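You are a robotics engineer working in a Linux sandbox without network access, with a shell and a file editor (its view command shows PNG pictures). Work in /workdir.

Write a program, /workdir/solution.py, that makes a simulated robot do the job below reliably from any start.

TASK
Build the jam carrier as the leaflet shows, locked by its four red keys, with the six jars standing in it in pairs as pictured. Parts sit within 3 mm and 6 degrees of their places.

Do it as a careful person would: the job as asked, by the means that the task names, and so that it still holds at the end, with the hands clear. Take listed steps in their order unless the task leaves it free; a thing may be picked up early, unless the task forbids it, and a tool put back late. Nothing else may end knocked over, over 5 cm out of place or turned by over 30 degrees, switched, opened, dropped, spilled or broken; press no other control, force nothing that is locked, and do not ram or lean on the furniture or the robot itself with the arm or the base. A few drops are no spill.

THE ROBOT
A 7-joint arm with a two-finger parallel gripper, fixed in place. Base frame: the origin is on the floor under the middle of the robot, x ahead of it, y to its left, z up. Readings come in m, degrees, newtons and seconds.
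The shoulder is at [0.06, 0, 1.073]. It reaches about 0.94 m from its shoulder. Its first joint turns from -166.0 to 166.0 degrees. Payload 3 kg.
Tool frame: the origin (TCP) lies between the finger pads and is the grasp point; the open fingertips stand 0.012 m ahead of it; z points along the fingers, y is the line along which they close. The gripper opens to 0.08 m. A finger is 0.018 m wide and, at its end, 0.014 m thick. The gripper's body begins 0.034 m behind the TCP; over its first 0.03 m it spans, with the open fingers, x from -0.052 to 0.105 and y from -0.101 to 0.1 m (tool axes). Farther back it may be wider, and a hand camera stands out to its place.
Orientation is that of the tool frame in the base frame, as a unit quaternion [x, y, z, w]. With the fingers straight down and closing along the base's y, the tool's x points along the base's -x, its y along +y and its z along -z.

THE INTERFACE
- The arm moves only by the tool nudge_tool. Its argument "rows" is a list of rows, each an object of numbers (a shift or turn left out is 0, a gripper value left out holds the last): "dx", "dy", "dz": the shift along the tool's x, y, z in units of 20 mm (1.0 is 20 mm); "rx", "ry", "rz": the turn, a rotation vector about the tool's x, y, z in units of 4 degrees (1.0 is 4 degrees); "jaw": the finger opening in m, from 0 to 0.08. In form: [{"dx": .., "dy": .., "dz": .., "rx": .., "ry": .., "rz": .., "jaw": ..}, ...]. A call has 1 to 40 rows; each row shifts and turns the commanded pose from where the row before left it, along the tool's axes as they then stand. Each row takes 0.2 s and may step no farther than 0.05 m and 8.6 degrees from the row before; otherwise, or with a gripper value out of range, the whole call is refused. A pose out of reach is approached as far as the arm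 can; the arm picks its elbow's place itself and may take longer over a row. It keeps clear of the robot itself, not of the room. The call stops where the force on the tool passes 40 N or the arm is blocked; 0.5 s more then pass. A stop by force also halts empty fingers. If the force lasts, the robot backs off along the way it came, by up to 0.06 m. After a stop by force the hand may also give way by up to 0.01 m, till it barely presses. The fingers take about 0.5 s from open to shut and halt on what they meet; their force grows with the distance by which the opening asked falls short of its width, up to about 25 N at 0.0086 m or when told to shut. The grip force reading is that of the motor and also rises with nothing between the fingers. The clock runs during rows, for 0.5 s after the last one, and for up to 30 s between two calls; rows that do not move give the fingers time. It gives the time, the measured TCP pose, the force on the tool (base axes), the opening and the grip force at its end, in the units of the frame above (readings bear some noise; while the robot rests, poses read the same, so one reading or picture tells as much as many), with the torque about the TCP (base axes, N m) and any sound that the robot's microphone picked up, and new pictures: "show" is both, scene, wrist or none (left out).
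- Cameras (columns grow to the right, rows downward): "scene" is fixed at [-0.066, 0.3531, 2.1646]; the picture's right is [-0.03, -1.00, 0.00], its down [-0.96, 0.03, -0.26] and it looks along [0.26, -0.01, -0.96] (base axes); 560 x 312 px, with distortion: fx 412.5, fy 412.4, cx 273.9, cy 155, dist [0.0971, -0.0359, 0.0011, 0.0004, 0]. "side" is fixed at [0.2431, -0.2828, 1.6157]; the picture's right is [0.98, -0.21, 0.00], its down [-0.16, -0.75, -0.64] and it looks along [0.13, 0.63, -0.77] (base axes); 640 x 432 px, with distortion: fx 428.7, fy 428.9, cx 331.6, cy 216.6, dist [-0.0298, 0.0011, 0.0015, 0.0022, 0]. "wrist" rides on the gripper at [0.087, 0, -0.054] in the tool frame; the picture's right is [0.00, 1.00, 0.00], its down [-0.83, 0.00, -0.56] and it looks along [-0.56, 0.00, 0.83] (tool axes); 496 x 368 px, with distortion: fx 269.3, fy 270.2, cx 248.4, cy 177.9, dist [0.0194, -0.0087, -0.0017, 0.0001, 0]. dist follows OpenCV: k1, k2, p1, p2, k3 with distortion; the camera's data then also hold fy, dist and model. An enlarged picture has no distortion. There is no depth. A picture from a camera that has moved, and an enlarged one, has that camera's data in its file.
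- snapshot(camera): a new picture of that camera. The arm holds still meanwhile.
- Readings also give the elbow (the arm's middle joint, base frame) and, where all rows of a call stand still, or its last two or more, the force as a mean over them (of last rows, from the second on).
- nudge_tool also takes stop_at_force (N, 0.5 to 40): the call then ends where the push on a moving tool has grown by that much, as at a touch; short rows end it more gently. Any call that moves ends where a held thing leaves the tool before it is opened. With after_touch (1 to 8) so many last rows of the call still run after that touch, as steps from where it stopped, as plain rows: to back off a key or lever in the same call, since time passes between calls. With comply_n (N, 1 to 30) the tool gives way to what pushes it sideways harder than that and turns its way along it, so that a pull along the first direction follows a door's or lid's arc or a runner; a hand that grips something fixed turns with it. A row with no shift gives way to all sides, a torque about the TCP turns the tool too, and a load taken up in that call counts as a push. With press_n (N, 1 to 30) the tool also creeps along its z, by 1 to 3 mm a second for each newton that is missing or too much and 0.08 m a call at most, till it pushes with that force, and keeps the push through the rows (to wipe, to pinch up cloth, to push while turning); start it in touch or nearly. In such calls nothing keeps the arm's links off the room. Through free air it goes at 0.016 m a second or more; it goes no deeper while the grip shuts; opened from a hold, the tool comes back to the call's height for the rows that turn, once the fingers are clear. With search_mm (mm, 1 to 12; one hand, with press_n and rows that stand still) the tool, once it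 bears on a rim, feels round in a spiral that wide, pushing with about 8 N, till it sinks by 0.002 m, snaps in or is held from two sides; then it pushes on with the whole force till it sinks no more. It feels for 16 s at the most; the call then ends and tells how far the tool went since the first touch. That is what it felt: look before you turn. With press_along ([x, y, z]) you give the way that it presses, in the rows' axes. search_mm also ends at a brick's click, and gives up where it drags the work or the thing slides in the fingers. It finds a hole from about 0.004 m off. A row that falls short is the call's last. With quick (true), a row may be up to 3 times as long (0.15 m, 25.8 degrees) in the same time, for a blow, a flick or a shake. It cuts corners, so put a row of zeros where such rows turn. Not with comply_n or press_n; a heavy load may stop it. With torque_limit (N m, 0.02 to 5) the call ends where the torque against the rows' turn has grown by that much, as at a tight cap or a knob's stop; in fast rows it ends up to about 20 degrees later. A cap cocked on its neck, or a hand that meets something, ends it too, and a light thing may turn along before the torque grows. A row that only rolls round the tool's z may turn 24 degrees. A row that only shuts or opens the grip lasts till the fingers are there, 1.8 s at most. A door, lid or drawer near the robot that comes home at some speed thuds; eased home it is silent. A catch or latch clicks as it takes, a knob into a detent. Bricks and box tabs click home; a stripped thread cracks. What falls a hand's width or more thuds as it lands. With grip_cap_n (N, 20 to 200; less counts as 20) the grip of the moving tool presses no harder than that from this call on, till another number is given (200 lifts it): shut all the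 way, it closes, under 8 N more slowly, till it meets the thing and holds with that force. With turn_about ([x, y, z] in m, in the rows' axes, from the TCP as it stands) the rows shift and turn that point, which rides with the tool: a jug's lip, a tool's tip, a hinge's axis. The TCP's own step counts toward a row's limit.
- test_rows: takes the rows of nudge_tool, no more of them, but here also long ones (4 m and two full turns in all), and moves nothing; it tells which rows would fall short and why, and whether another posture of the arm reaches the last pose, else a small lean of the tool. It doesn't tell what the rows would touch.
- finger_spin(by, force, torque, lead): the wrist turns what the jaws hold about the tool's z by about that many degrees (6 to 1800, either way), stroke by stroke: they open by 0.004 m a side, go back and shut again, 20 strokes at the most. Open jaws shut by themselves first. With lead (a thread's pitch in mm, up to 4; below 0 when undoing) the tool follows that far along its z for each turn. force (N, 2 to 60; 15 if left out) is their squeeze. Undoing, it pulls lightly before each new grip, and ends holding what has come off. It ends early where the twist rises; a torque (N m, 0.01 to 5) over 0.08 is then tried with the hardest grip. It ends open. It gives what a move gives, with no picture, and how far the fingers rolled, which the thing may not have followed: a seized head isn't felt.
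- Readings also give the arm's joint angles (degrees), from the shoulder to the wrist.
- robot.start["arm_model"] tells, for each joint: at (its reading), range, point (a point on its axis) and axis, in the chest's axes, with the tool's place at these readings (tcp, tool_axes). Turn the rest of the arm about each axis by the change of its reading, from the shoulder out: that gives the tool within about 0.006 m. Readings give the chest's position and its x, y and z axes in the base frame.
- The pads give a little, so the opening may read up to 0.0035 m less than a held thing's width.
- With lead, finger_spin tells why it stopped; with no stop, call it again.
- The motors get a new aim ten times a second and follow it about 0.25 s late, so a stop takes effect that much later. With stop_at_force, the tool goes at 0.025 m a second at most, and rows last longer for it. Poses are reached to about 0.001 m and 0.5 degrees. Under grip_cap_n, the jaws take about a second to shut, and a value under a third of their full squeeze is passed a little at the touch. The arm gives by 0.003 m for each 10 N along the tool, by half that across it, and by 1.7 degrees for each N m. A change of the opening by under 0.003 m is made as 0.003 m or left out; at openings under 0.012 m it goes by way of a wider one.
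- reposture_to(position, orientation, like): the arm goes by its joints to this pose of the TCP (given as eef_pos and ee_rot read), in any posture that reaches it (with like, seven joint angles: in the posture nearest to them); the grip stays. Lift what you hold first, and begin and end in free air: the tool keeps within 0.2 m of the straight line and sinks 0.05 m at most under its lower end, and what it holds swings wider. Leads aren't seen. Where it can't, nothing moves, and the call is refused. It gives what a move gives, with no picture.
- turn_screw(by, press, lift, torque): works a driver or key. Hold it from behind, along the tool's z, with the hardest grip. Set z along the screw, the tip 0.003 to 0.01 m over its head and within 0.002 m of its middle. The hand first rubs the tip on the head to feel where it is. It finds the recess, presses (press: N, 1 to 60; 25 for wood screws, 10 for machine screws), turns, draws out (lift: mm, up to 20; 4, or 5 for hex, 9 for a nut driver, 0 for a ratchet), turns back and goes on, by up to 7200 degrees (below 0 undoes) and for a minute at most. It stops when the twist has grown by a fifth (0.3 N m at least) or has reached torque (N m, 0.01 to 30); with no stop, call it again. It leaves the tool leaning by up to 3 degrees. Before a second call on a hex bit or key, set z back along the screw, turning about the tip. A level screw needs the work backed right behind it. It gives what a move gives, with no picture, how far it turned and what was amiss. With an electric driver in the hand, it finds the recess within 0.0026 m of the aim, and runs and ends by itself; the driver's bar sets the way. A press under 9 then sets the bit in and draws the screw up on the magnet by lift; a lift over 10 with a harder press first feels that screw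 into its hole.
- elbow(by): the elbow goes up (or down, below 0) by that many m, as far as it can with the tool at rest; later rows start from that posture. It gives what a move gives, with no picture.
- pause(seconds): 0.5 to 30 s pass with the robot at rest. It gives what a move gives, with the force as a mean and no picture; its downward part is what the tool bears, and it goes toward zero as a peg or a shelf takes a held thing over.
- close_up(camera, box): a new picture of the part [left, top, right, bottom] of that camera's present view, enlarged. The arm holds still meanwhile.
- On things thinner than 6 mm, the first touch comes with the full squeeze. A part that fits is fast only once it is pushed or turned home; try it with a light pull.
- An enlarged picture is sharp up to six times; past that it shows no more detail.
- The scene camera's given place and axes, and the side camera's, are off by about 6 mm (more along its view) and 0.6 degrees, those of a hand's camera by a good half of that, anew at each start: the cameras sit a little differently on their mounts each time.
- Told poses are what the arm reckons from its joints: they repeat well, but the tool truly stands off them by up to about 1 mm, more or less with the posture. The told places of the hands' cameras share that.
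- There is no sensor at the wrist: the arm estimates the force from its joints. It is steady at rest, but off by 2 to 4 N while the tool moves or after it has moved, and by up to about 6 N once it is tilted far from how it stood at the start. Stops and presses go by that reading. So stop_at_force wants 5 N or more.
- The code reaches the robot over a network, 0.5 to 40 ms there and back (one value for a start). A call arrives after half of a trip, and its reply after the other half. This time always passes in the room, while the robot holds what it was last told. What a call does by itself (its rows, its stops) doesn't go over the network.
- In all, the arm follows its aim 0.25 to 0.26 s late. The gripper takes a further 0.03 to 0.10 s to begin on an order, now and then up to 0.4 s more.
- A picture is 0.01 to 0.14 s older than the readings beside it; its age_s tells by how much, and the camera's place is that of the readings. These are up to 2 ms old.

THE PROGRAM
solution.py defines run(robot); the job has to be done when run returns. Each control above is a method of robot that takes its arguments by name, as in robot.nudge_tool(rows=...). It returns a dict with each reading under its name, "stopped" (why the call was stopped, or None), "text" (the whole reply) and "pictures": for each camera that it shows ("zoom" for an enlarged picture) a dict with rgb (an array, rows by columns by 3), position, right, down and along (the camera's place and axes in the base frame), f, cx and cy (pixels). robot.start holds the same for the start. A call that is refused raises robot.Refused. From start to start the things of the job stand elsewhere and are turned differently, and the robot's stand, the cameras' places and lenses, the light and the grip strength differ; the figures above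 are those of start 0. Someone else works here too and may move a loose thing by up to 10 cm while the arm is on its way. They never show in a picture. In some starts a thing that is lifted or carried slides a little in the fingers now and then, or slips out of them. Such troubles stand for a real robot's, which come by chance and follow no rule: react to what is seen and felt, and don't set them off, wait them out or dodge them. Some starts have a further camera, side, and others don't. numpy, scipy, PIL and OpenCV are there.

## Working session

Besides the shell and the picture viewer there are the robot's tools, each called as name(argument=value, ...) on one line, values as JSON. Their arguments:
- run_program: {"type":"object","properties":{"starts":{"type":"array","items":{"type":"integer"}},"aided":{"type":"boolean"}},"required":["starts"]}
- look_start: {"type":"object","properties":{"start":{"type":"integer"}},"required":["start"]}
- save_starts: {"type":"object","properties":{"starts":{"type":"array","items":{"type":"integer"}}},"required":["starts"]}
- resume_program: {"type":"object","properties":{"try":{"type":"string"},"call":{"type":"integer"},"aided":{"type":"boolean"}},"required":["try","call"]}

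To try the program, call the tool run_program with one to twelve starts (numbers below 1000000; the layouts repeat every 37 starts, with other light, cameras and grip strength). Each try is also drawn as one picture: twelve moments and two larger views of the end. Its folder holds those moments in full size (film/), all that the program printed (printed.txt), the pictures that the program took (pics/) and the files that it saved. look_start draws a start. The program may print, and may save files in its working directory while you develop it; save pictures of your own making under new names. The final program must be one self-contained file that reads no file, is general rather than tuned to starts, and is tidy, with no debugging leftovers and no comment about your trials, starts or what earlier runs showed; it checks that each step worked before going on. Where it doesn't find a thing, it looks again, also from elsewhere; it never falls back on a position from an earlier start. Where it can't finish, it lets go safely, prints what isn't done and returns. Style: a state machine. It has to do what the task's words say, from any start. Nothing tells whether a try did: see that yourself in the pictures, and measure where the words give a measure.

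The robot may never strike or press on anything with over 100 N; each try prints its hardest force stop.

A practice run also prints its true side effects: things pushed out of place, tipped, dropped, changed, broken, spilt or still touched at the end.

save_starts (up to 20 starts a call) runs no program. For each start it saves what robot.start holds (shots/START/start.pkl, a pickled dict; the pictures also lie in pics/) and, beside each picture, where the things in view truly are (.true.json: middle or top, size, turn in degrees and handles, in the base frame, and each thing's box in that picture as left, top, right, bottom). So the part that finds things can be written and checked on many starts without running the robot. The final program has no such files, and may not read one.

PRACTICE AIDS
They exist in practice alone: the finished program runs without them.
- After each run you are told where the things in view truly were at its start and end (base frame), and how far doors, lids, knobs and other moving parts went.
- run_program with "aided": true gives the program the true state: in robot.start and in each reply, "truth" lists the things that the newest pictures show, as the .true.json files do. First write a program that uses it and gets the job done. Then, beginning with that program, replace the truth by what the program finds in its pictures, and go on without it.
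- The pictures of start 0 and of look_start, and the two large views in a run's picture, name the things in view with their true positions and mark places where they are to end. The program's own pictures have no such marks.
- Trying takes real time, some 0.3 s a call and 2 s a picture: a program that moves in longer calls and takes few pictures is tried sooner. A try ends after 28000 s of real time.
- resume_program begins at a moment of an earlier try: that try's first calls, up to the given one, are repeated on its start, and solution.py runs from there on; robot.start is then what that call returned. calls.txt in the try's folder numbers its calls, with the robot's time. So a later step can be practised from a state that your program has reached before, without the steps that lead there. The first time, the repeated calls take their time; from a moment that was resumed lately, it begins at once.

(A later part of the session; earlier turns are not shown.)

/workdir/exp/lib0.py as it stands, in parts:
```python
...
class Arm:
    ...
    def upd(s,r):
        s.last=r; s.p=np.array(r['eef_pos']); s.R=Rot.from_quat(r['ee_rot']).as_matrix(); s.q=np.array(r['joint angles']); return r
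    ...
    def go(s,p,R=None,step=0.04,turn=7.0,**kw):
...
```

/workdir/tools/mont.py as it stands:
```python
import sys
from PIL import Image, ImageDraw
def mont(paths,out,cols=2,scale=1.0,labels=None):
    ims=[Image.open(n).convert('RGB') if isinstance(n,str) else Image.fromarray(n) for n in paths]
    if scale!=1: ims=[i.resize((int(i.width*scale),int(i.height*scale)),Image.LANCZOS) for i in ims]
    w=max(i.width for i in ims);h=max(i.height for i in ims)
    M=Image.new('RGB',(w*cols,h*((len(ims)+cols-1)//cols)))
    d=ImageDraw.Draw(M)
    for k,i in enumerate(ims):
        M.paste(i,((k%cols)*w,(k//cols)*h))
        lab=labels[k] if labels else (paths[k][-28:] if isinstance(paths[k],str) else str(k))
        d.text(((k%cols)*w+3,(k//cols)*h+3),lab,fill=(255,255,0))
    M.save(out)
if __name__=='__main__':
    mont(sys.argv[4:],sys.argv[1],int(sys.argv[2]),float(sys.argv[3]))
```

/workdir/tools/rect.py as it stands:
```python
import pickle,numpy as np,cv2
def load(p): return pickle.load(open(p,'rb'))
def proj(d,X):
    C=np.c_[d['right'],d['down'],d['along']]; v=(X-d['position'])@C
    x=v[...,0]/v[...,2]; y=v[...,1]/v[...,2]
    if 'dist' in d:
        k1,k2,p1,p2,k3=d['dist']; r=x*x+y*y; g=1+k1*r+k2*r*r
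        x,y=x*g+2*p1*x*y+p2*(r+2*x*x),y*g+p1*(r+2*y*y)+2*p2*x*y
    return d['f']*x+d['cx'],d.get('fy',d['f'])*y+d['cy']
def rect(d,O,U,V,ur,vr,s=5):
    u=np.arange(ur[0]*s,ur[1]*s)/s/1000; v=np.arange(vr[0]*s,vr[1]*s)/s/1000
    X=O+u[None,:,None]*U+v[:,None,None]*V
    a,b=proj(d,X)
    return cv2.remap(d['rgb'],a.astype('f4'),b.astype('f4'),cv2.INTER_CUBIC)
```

View /tmp/r_carrier_end_s0.png

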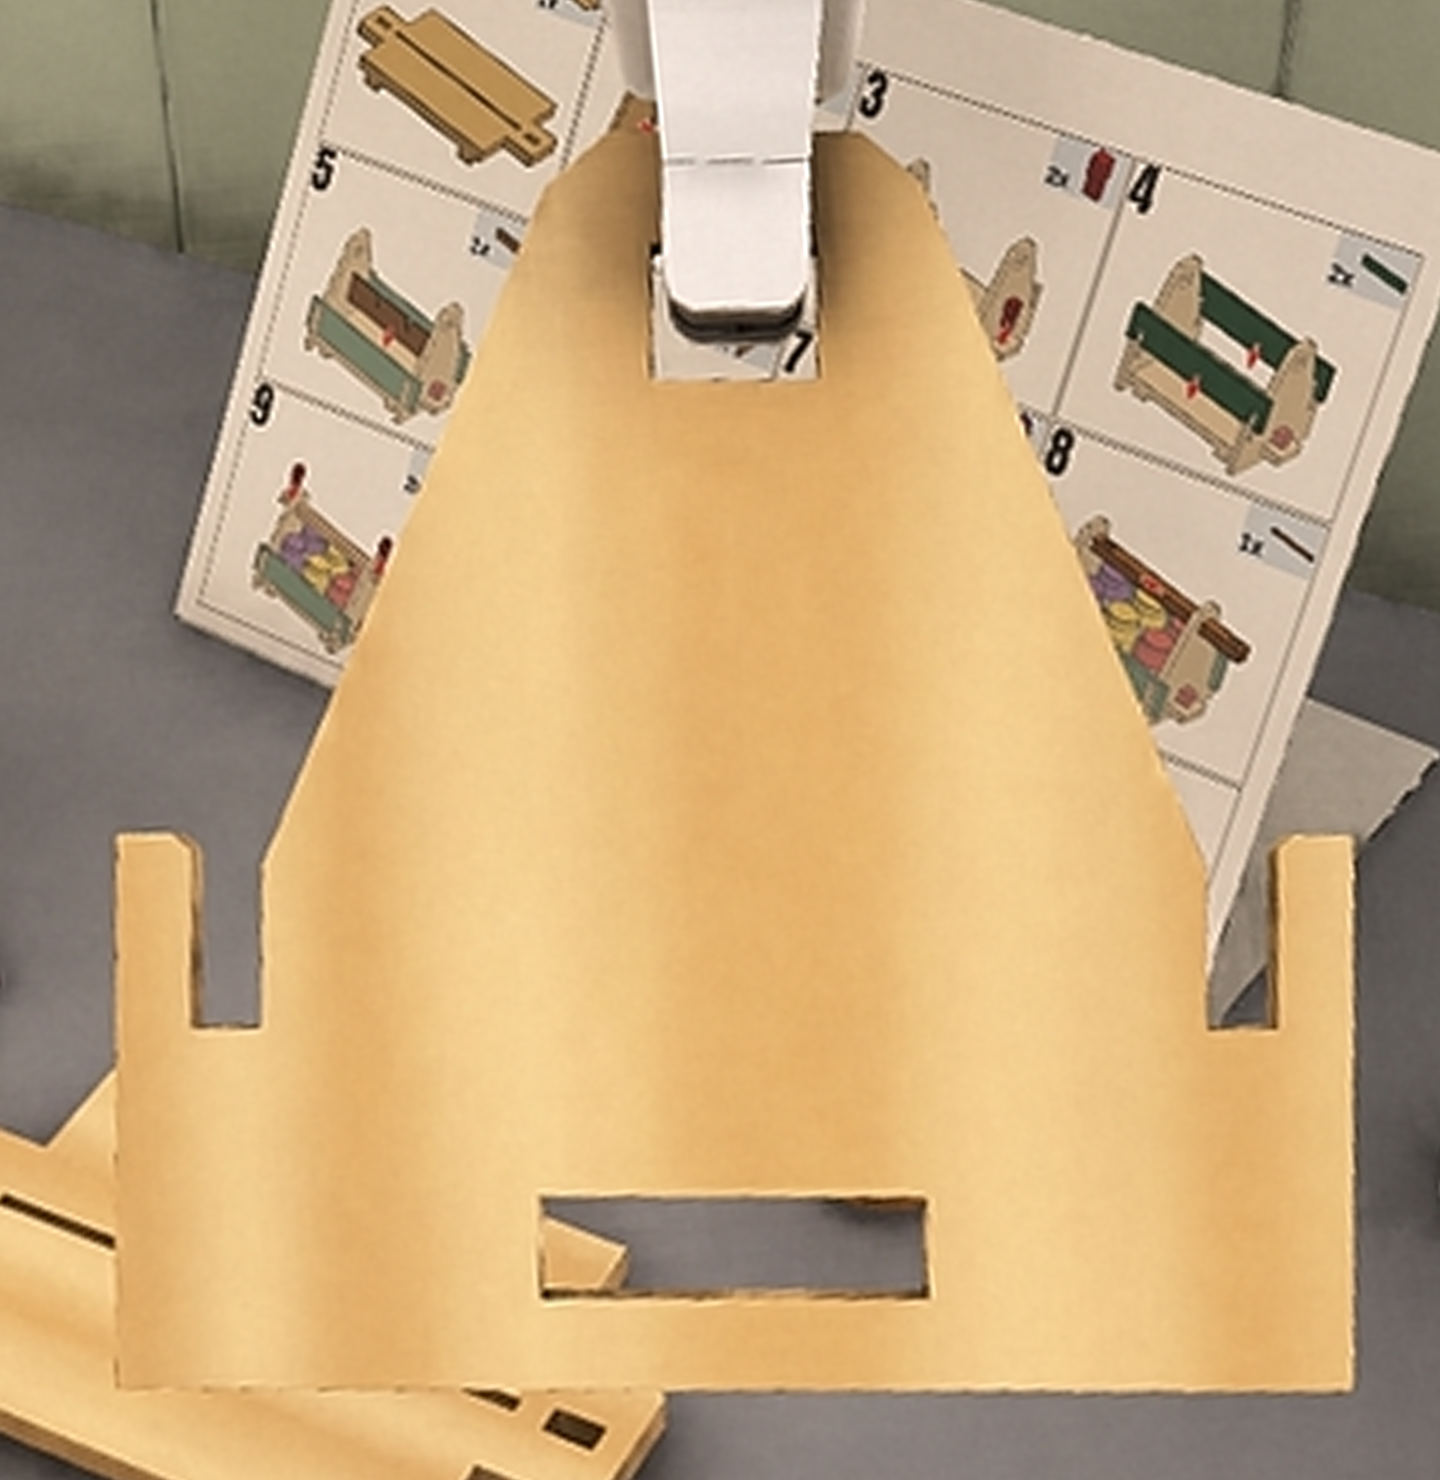

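```bash
cd /workdir; python3 - <<'EOF'
import sys; sys.path.insert(0,'tools')
from rect import *
ims=[cv2.imread(f'/tmp/r_{n}.png') for n in ['carrier_side_s0','long_divider_s0','short_divider_s0','wooden_key_s0']]
d=load('runs/004_start0/wooden_key_s1.pkl'); R=d['R']; sg=np.sign(R[:,0]@(d['position']-d['eef']))
k1=rect(d,d['eef']+sg*R[:,0]*0.008,R[:,1],R[:,2],(-30,30),(-20,50),8)[...,::-1]
M=np.zeros((560*3,2000,3),'u1'); M[:560]=ims[0]; M[560:1120,:1600]=ims[1]; M[1120:,:1120]=ims[2]; M[1120:,1120:1440]=ims[3]; M[1120:,1440:1920]=k1
cv2.imwrite('/tmp/m1.png',M)
d=load('runs/003_start0/floor0.pkl')
c,s=np.cos(np.radians(-45)),np.sin(np.radians(-45))
U=np.array([c,s,0]);V=np.array([s,-c,0])
a=rect(d,np.array([0.348,0.467,0.764]),U,V,(-140,140),(-80,80),5)
d=load('runs/003_start0/floor0a.pkl')
b=rect(d,np.array([0.348,0.467,0.764]),U,V,(70,140),(-35,35),10)
d=load('runs/003_start0/floor0.pkl')
c,s=np.cos(np.radians(-48)),np.sin(np.radians(-48))
U=np.array([c,s,0]);V=np.array([s,-c,0])
e=rect(d,np.array([0.263,0.347,0.756]),U,V,(-140,140),(-20,20),5)
M=np.zeros((1000,2100,3),'u1'); M[:800,:1400]=a; M[:700,1400:]=b; M[800:,:1400]=e
cv2.imwrite('/tmp/m2.png',M[...,::-1])
EOF
```

```text
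(no output)
```

View /tmp/m1.png

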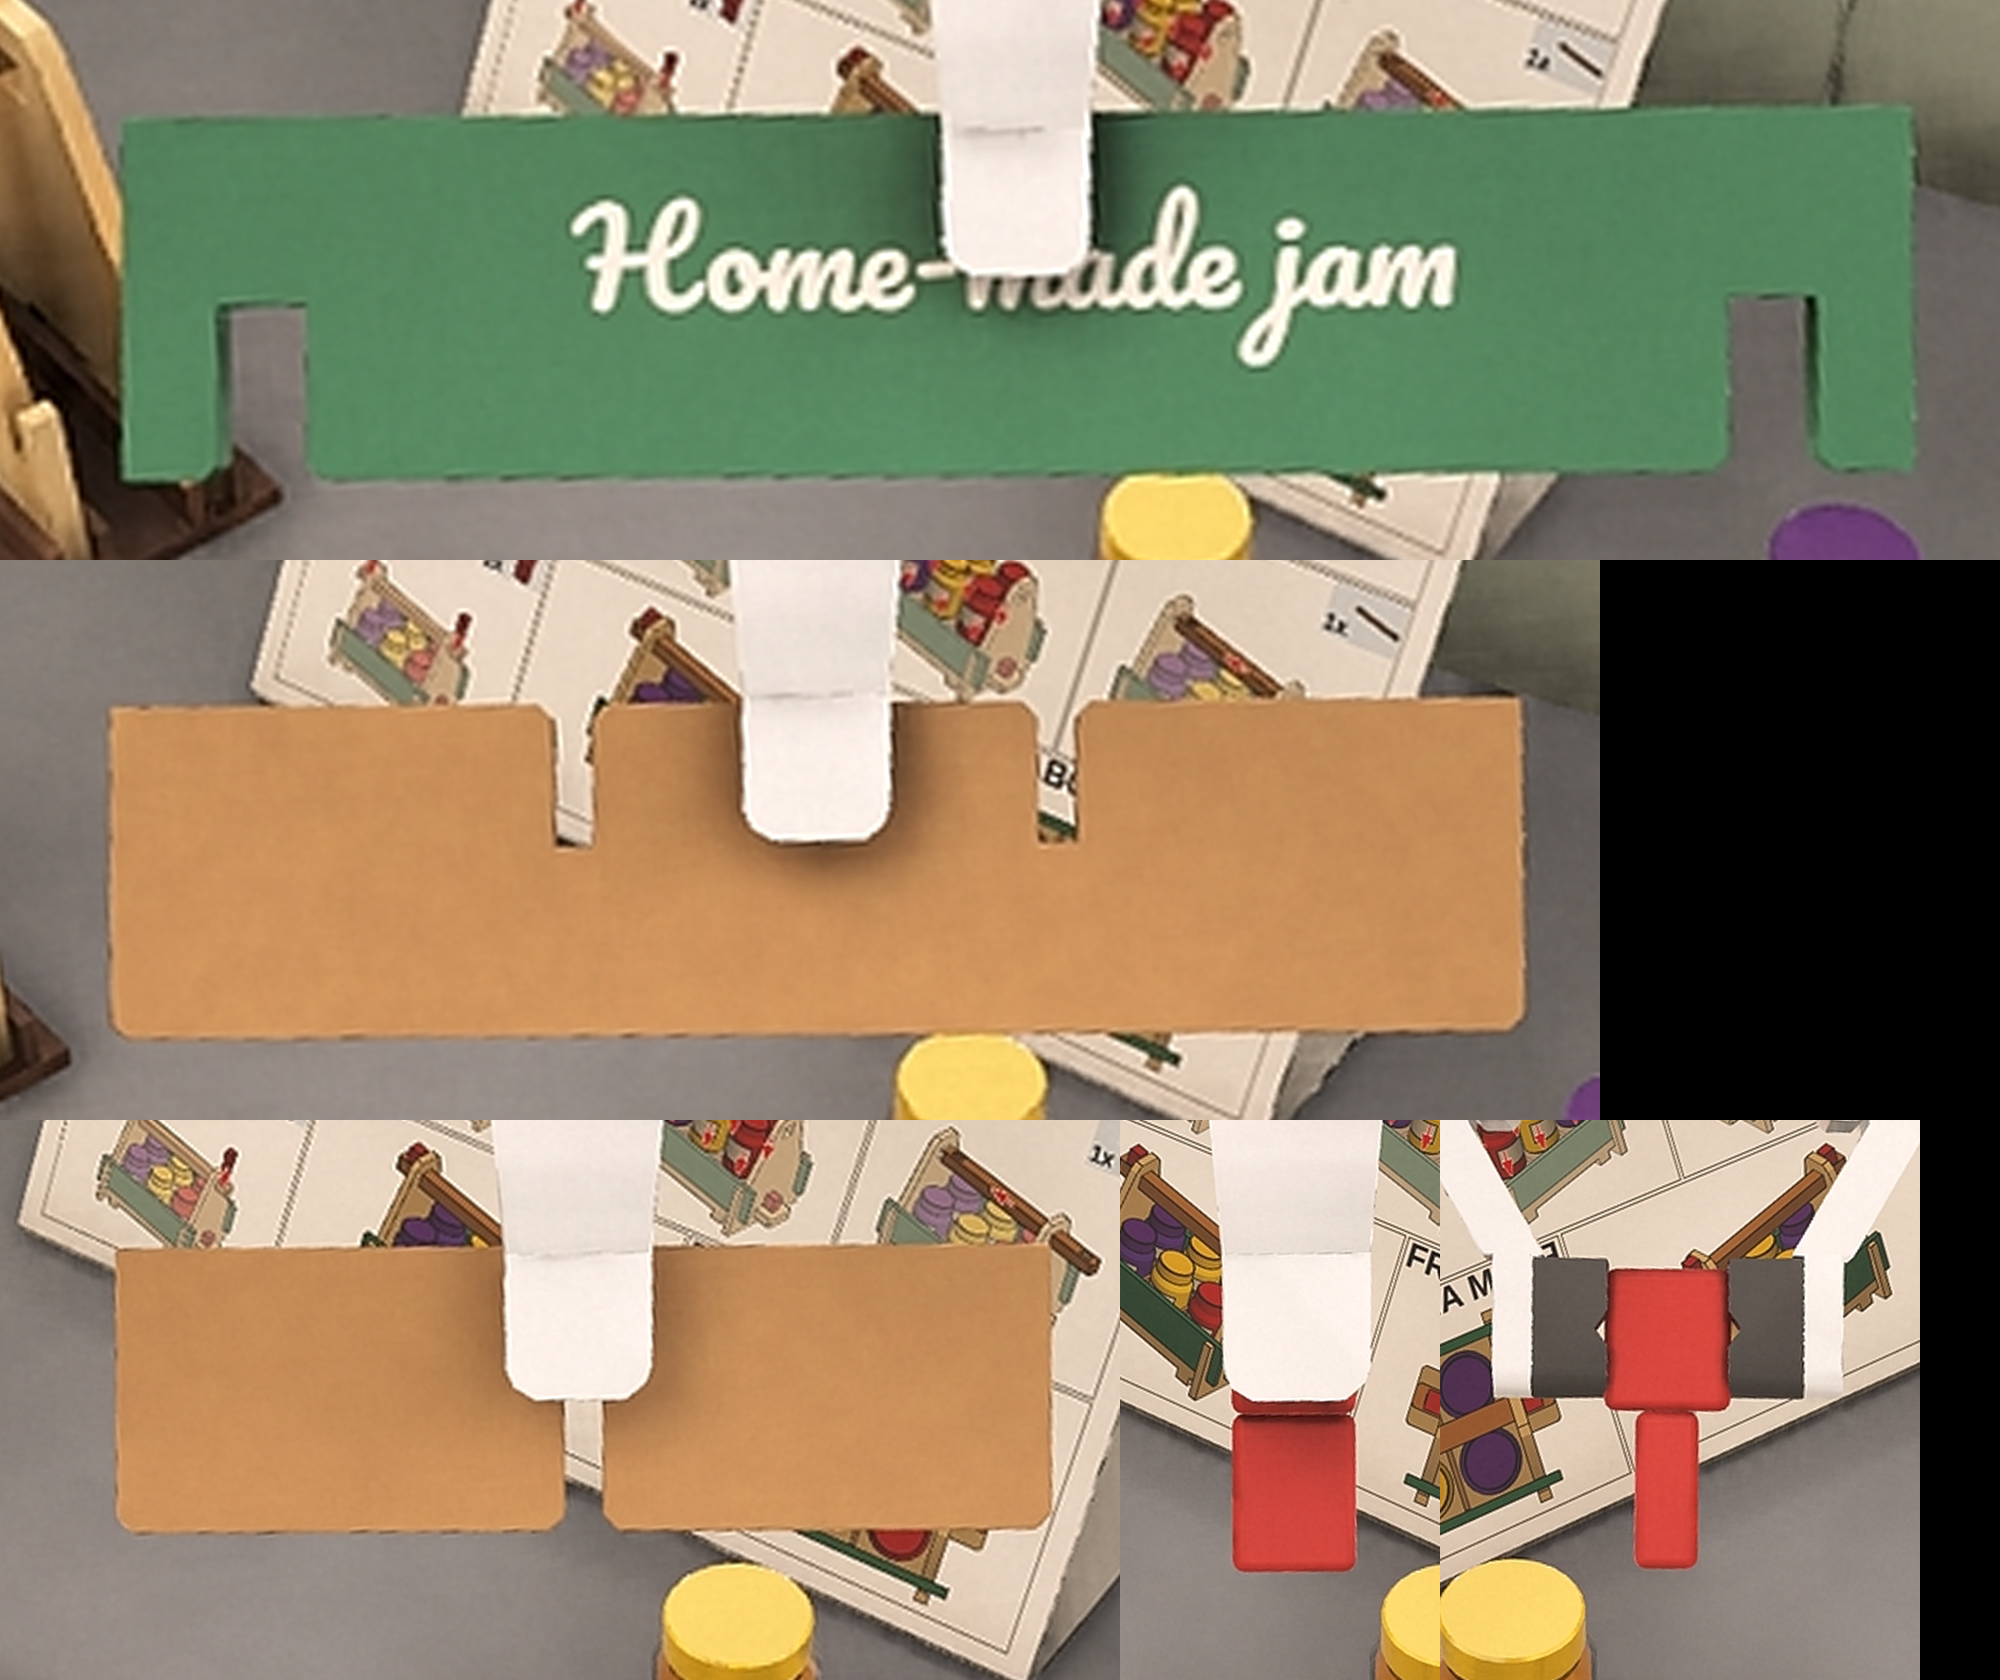

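View /tmp/m2.png

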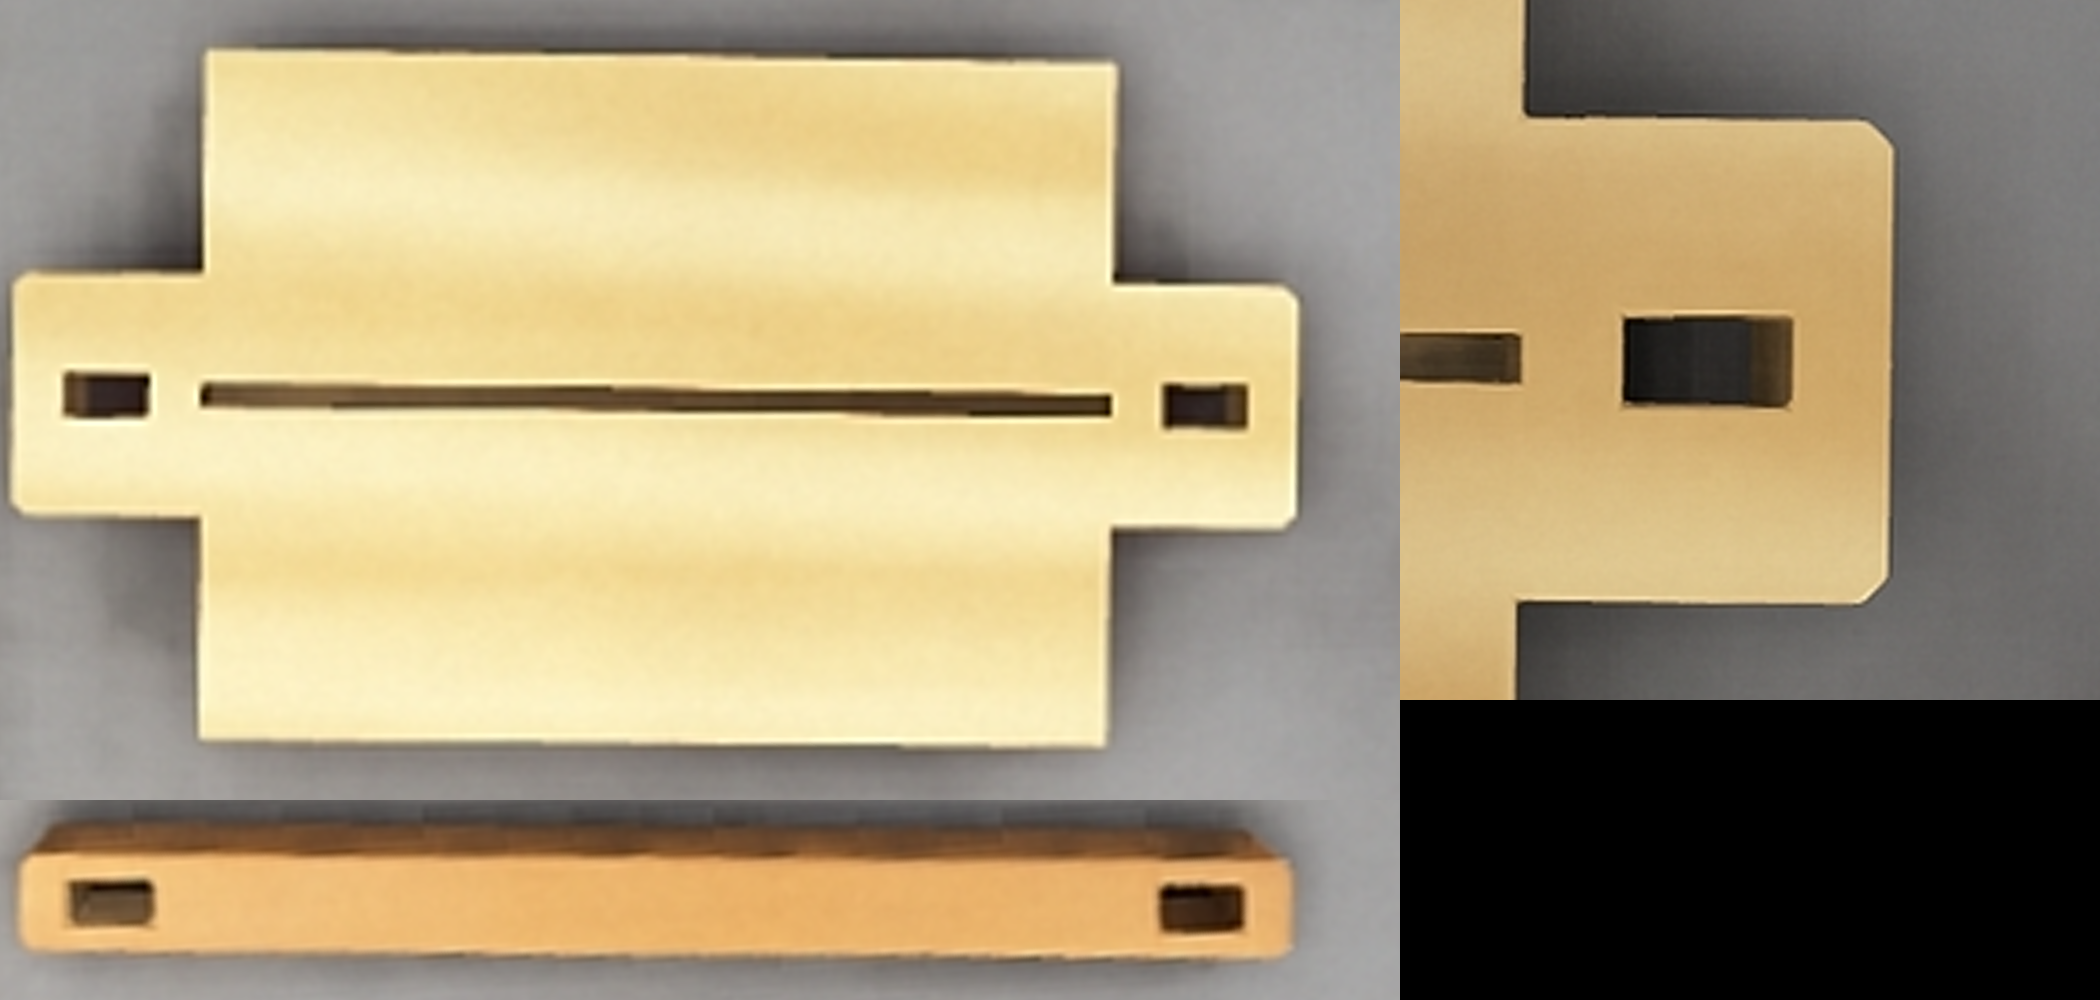

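```bash
cd /workdir
python3 - <<'EOF'
import pickle,numpy as np,cv2,sys
sys.path.insert(0,'tools')
from mont import mont
from scipy import ndimage as ni
out=[]
for s in range(20):
    d=pickle.load(open(f'shots/{s}/start.pkl','rb'))
    im=d['pictures']['side']['rgb']
    # leaflet = bright blob with many dark marks
    g=im.astype('f4').mean(2); lap=np.abs(cv2.Laplacian(g,cv2.CV_32F))
    sc=cv2.blur(lap*(cv2.blur(g,(9,9))>130),(70,70)); y,x=np.unravel_index(sc.argmax(),sc.shape)
    y=int(np.clip(y,90,im.shape[0]-110)); x=int(np.clip(x,100,im.shape[1]-100))
    out.append(cv2.resize(im[y-90:y+110,x-100:x+100],None,fx=1.6,fy=1.6,interpolation=cv2.INTER_CUBIC))
mont(out,'/tmp/m1.png',5)
EOF
cat > exp/e3.py <<'EOF'
def run(robot):
    A=Arm(robot); t0=time.time()
    def call(tag,rows,**kw):
        p,R=A.p.copy(),A.R.copy()
        r=A.upd(robot.nudge_tool(rows=rows,**kw))
        print(tag,np.round(R.T@(A.p-p)*1000,1),np.round(np.degrees(Rot.from_matrix(R.T@A.R).as_rotvec()),2),r['wrist_force'],r['ft_torque'],r['clock'],r['stopped'])
    p=np.array(robot.start['eef_pos']); p[2]=1.0
    A.go(p)
    for i in range(2): call('zero',[{}])
    for ax in ('dx','dy','dz'):
        for i in range(6): call(ax+'+0.3',[{ax:0.015}])
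        for i in range(6): call(ax+'-0.3',[{ax:-0.015}])
    for ax in ('rx','rz'):
        for i in range(5): call(ax+'+0.2',[{ax:0.05}])
        for i in range(5): call(ax+'-0.2',[{ax:-0.05}])
    for i in range(2):
        call('dz+10',[{'dz':0.1}]*5); call('zero',[{}]*3); call('dz-10',[{'dz':-0.1}]*5); call('zero',[{}]*3)
    print('real',time.time()-t0, time.strftime('%X'))
EOF
cat exp/lib0.py exp/e3.py > solution.py
```

```text
(no output)
```

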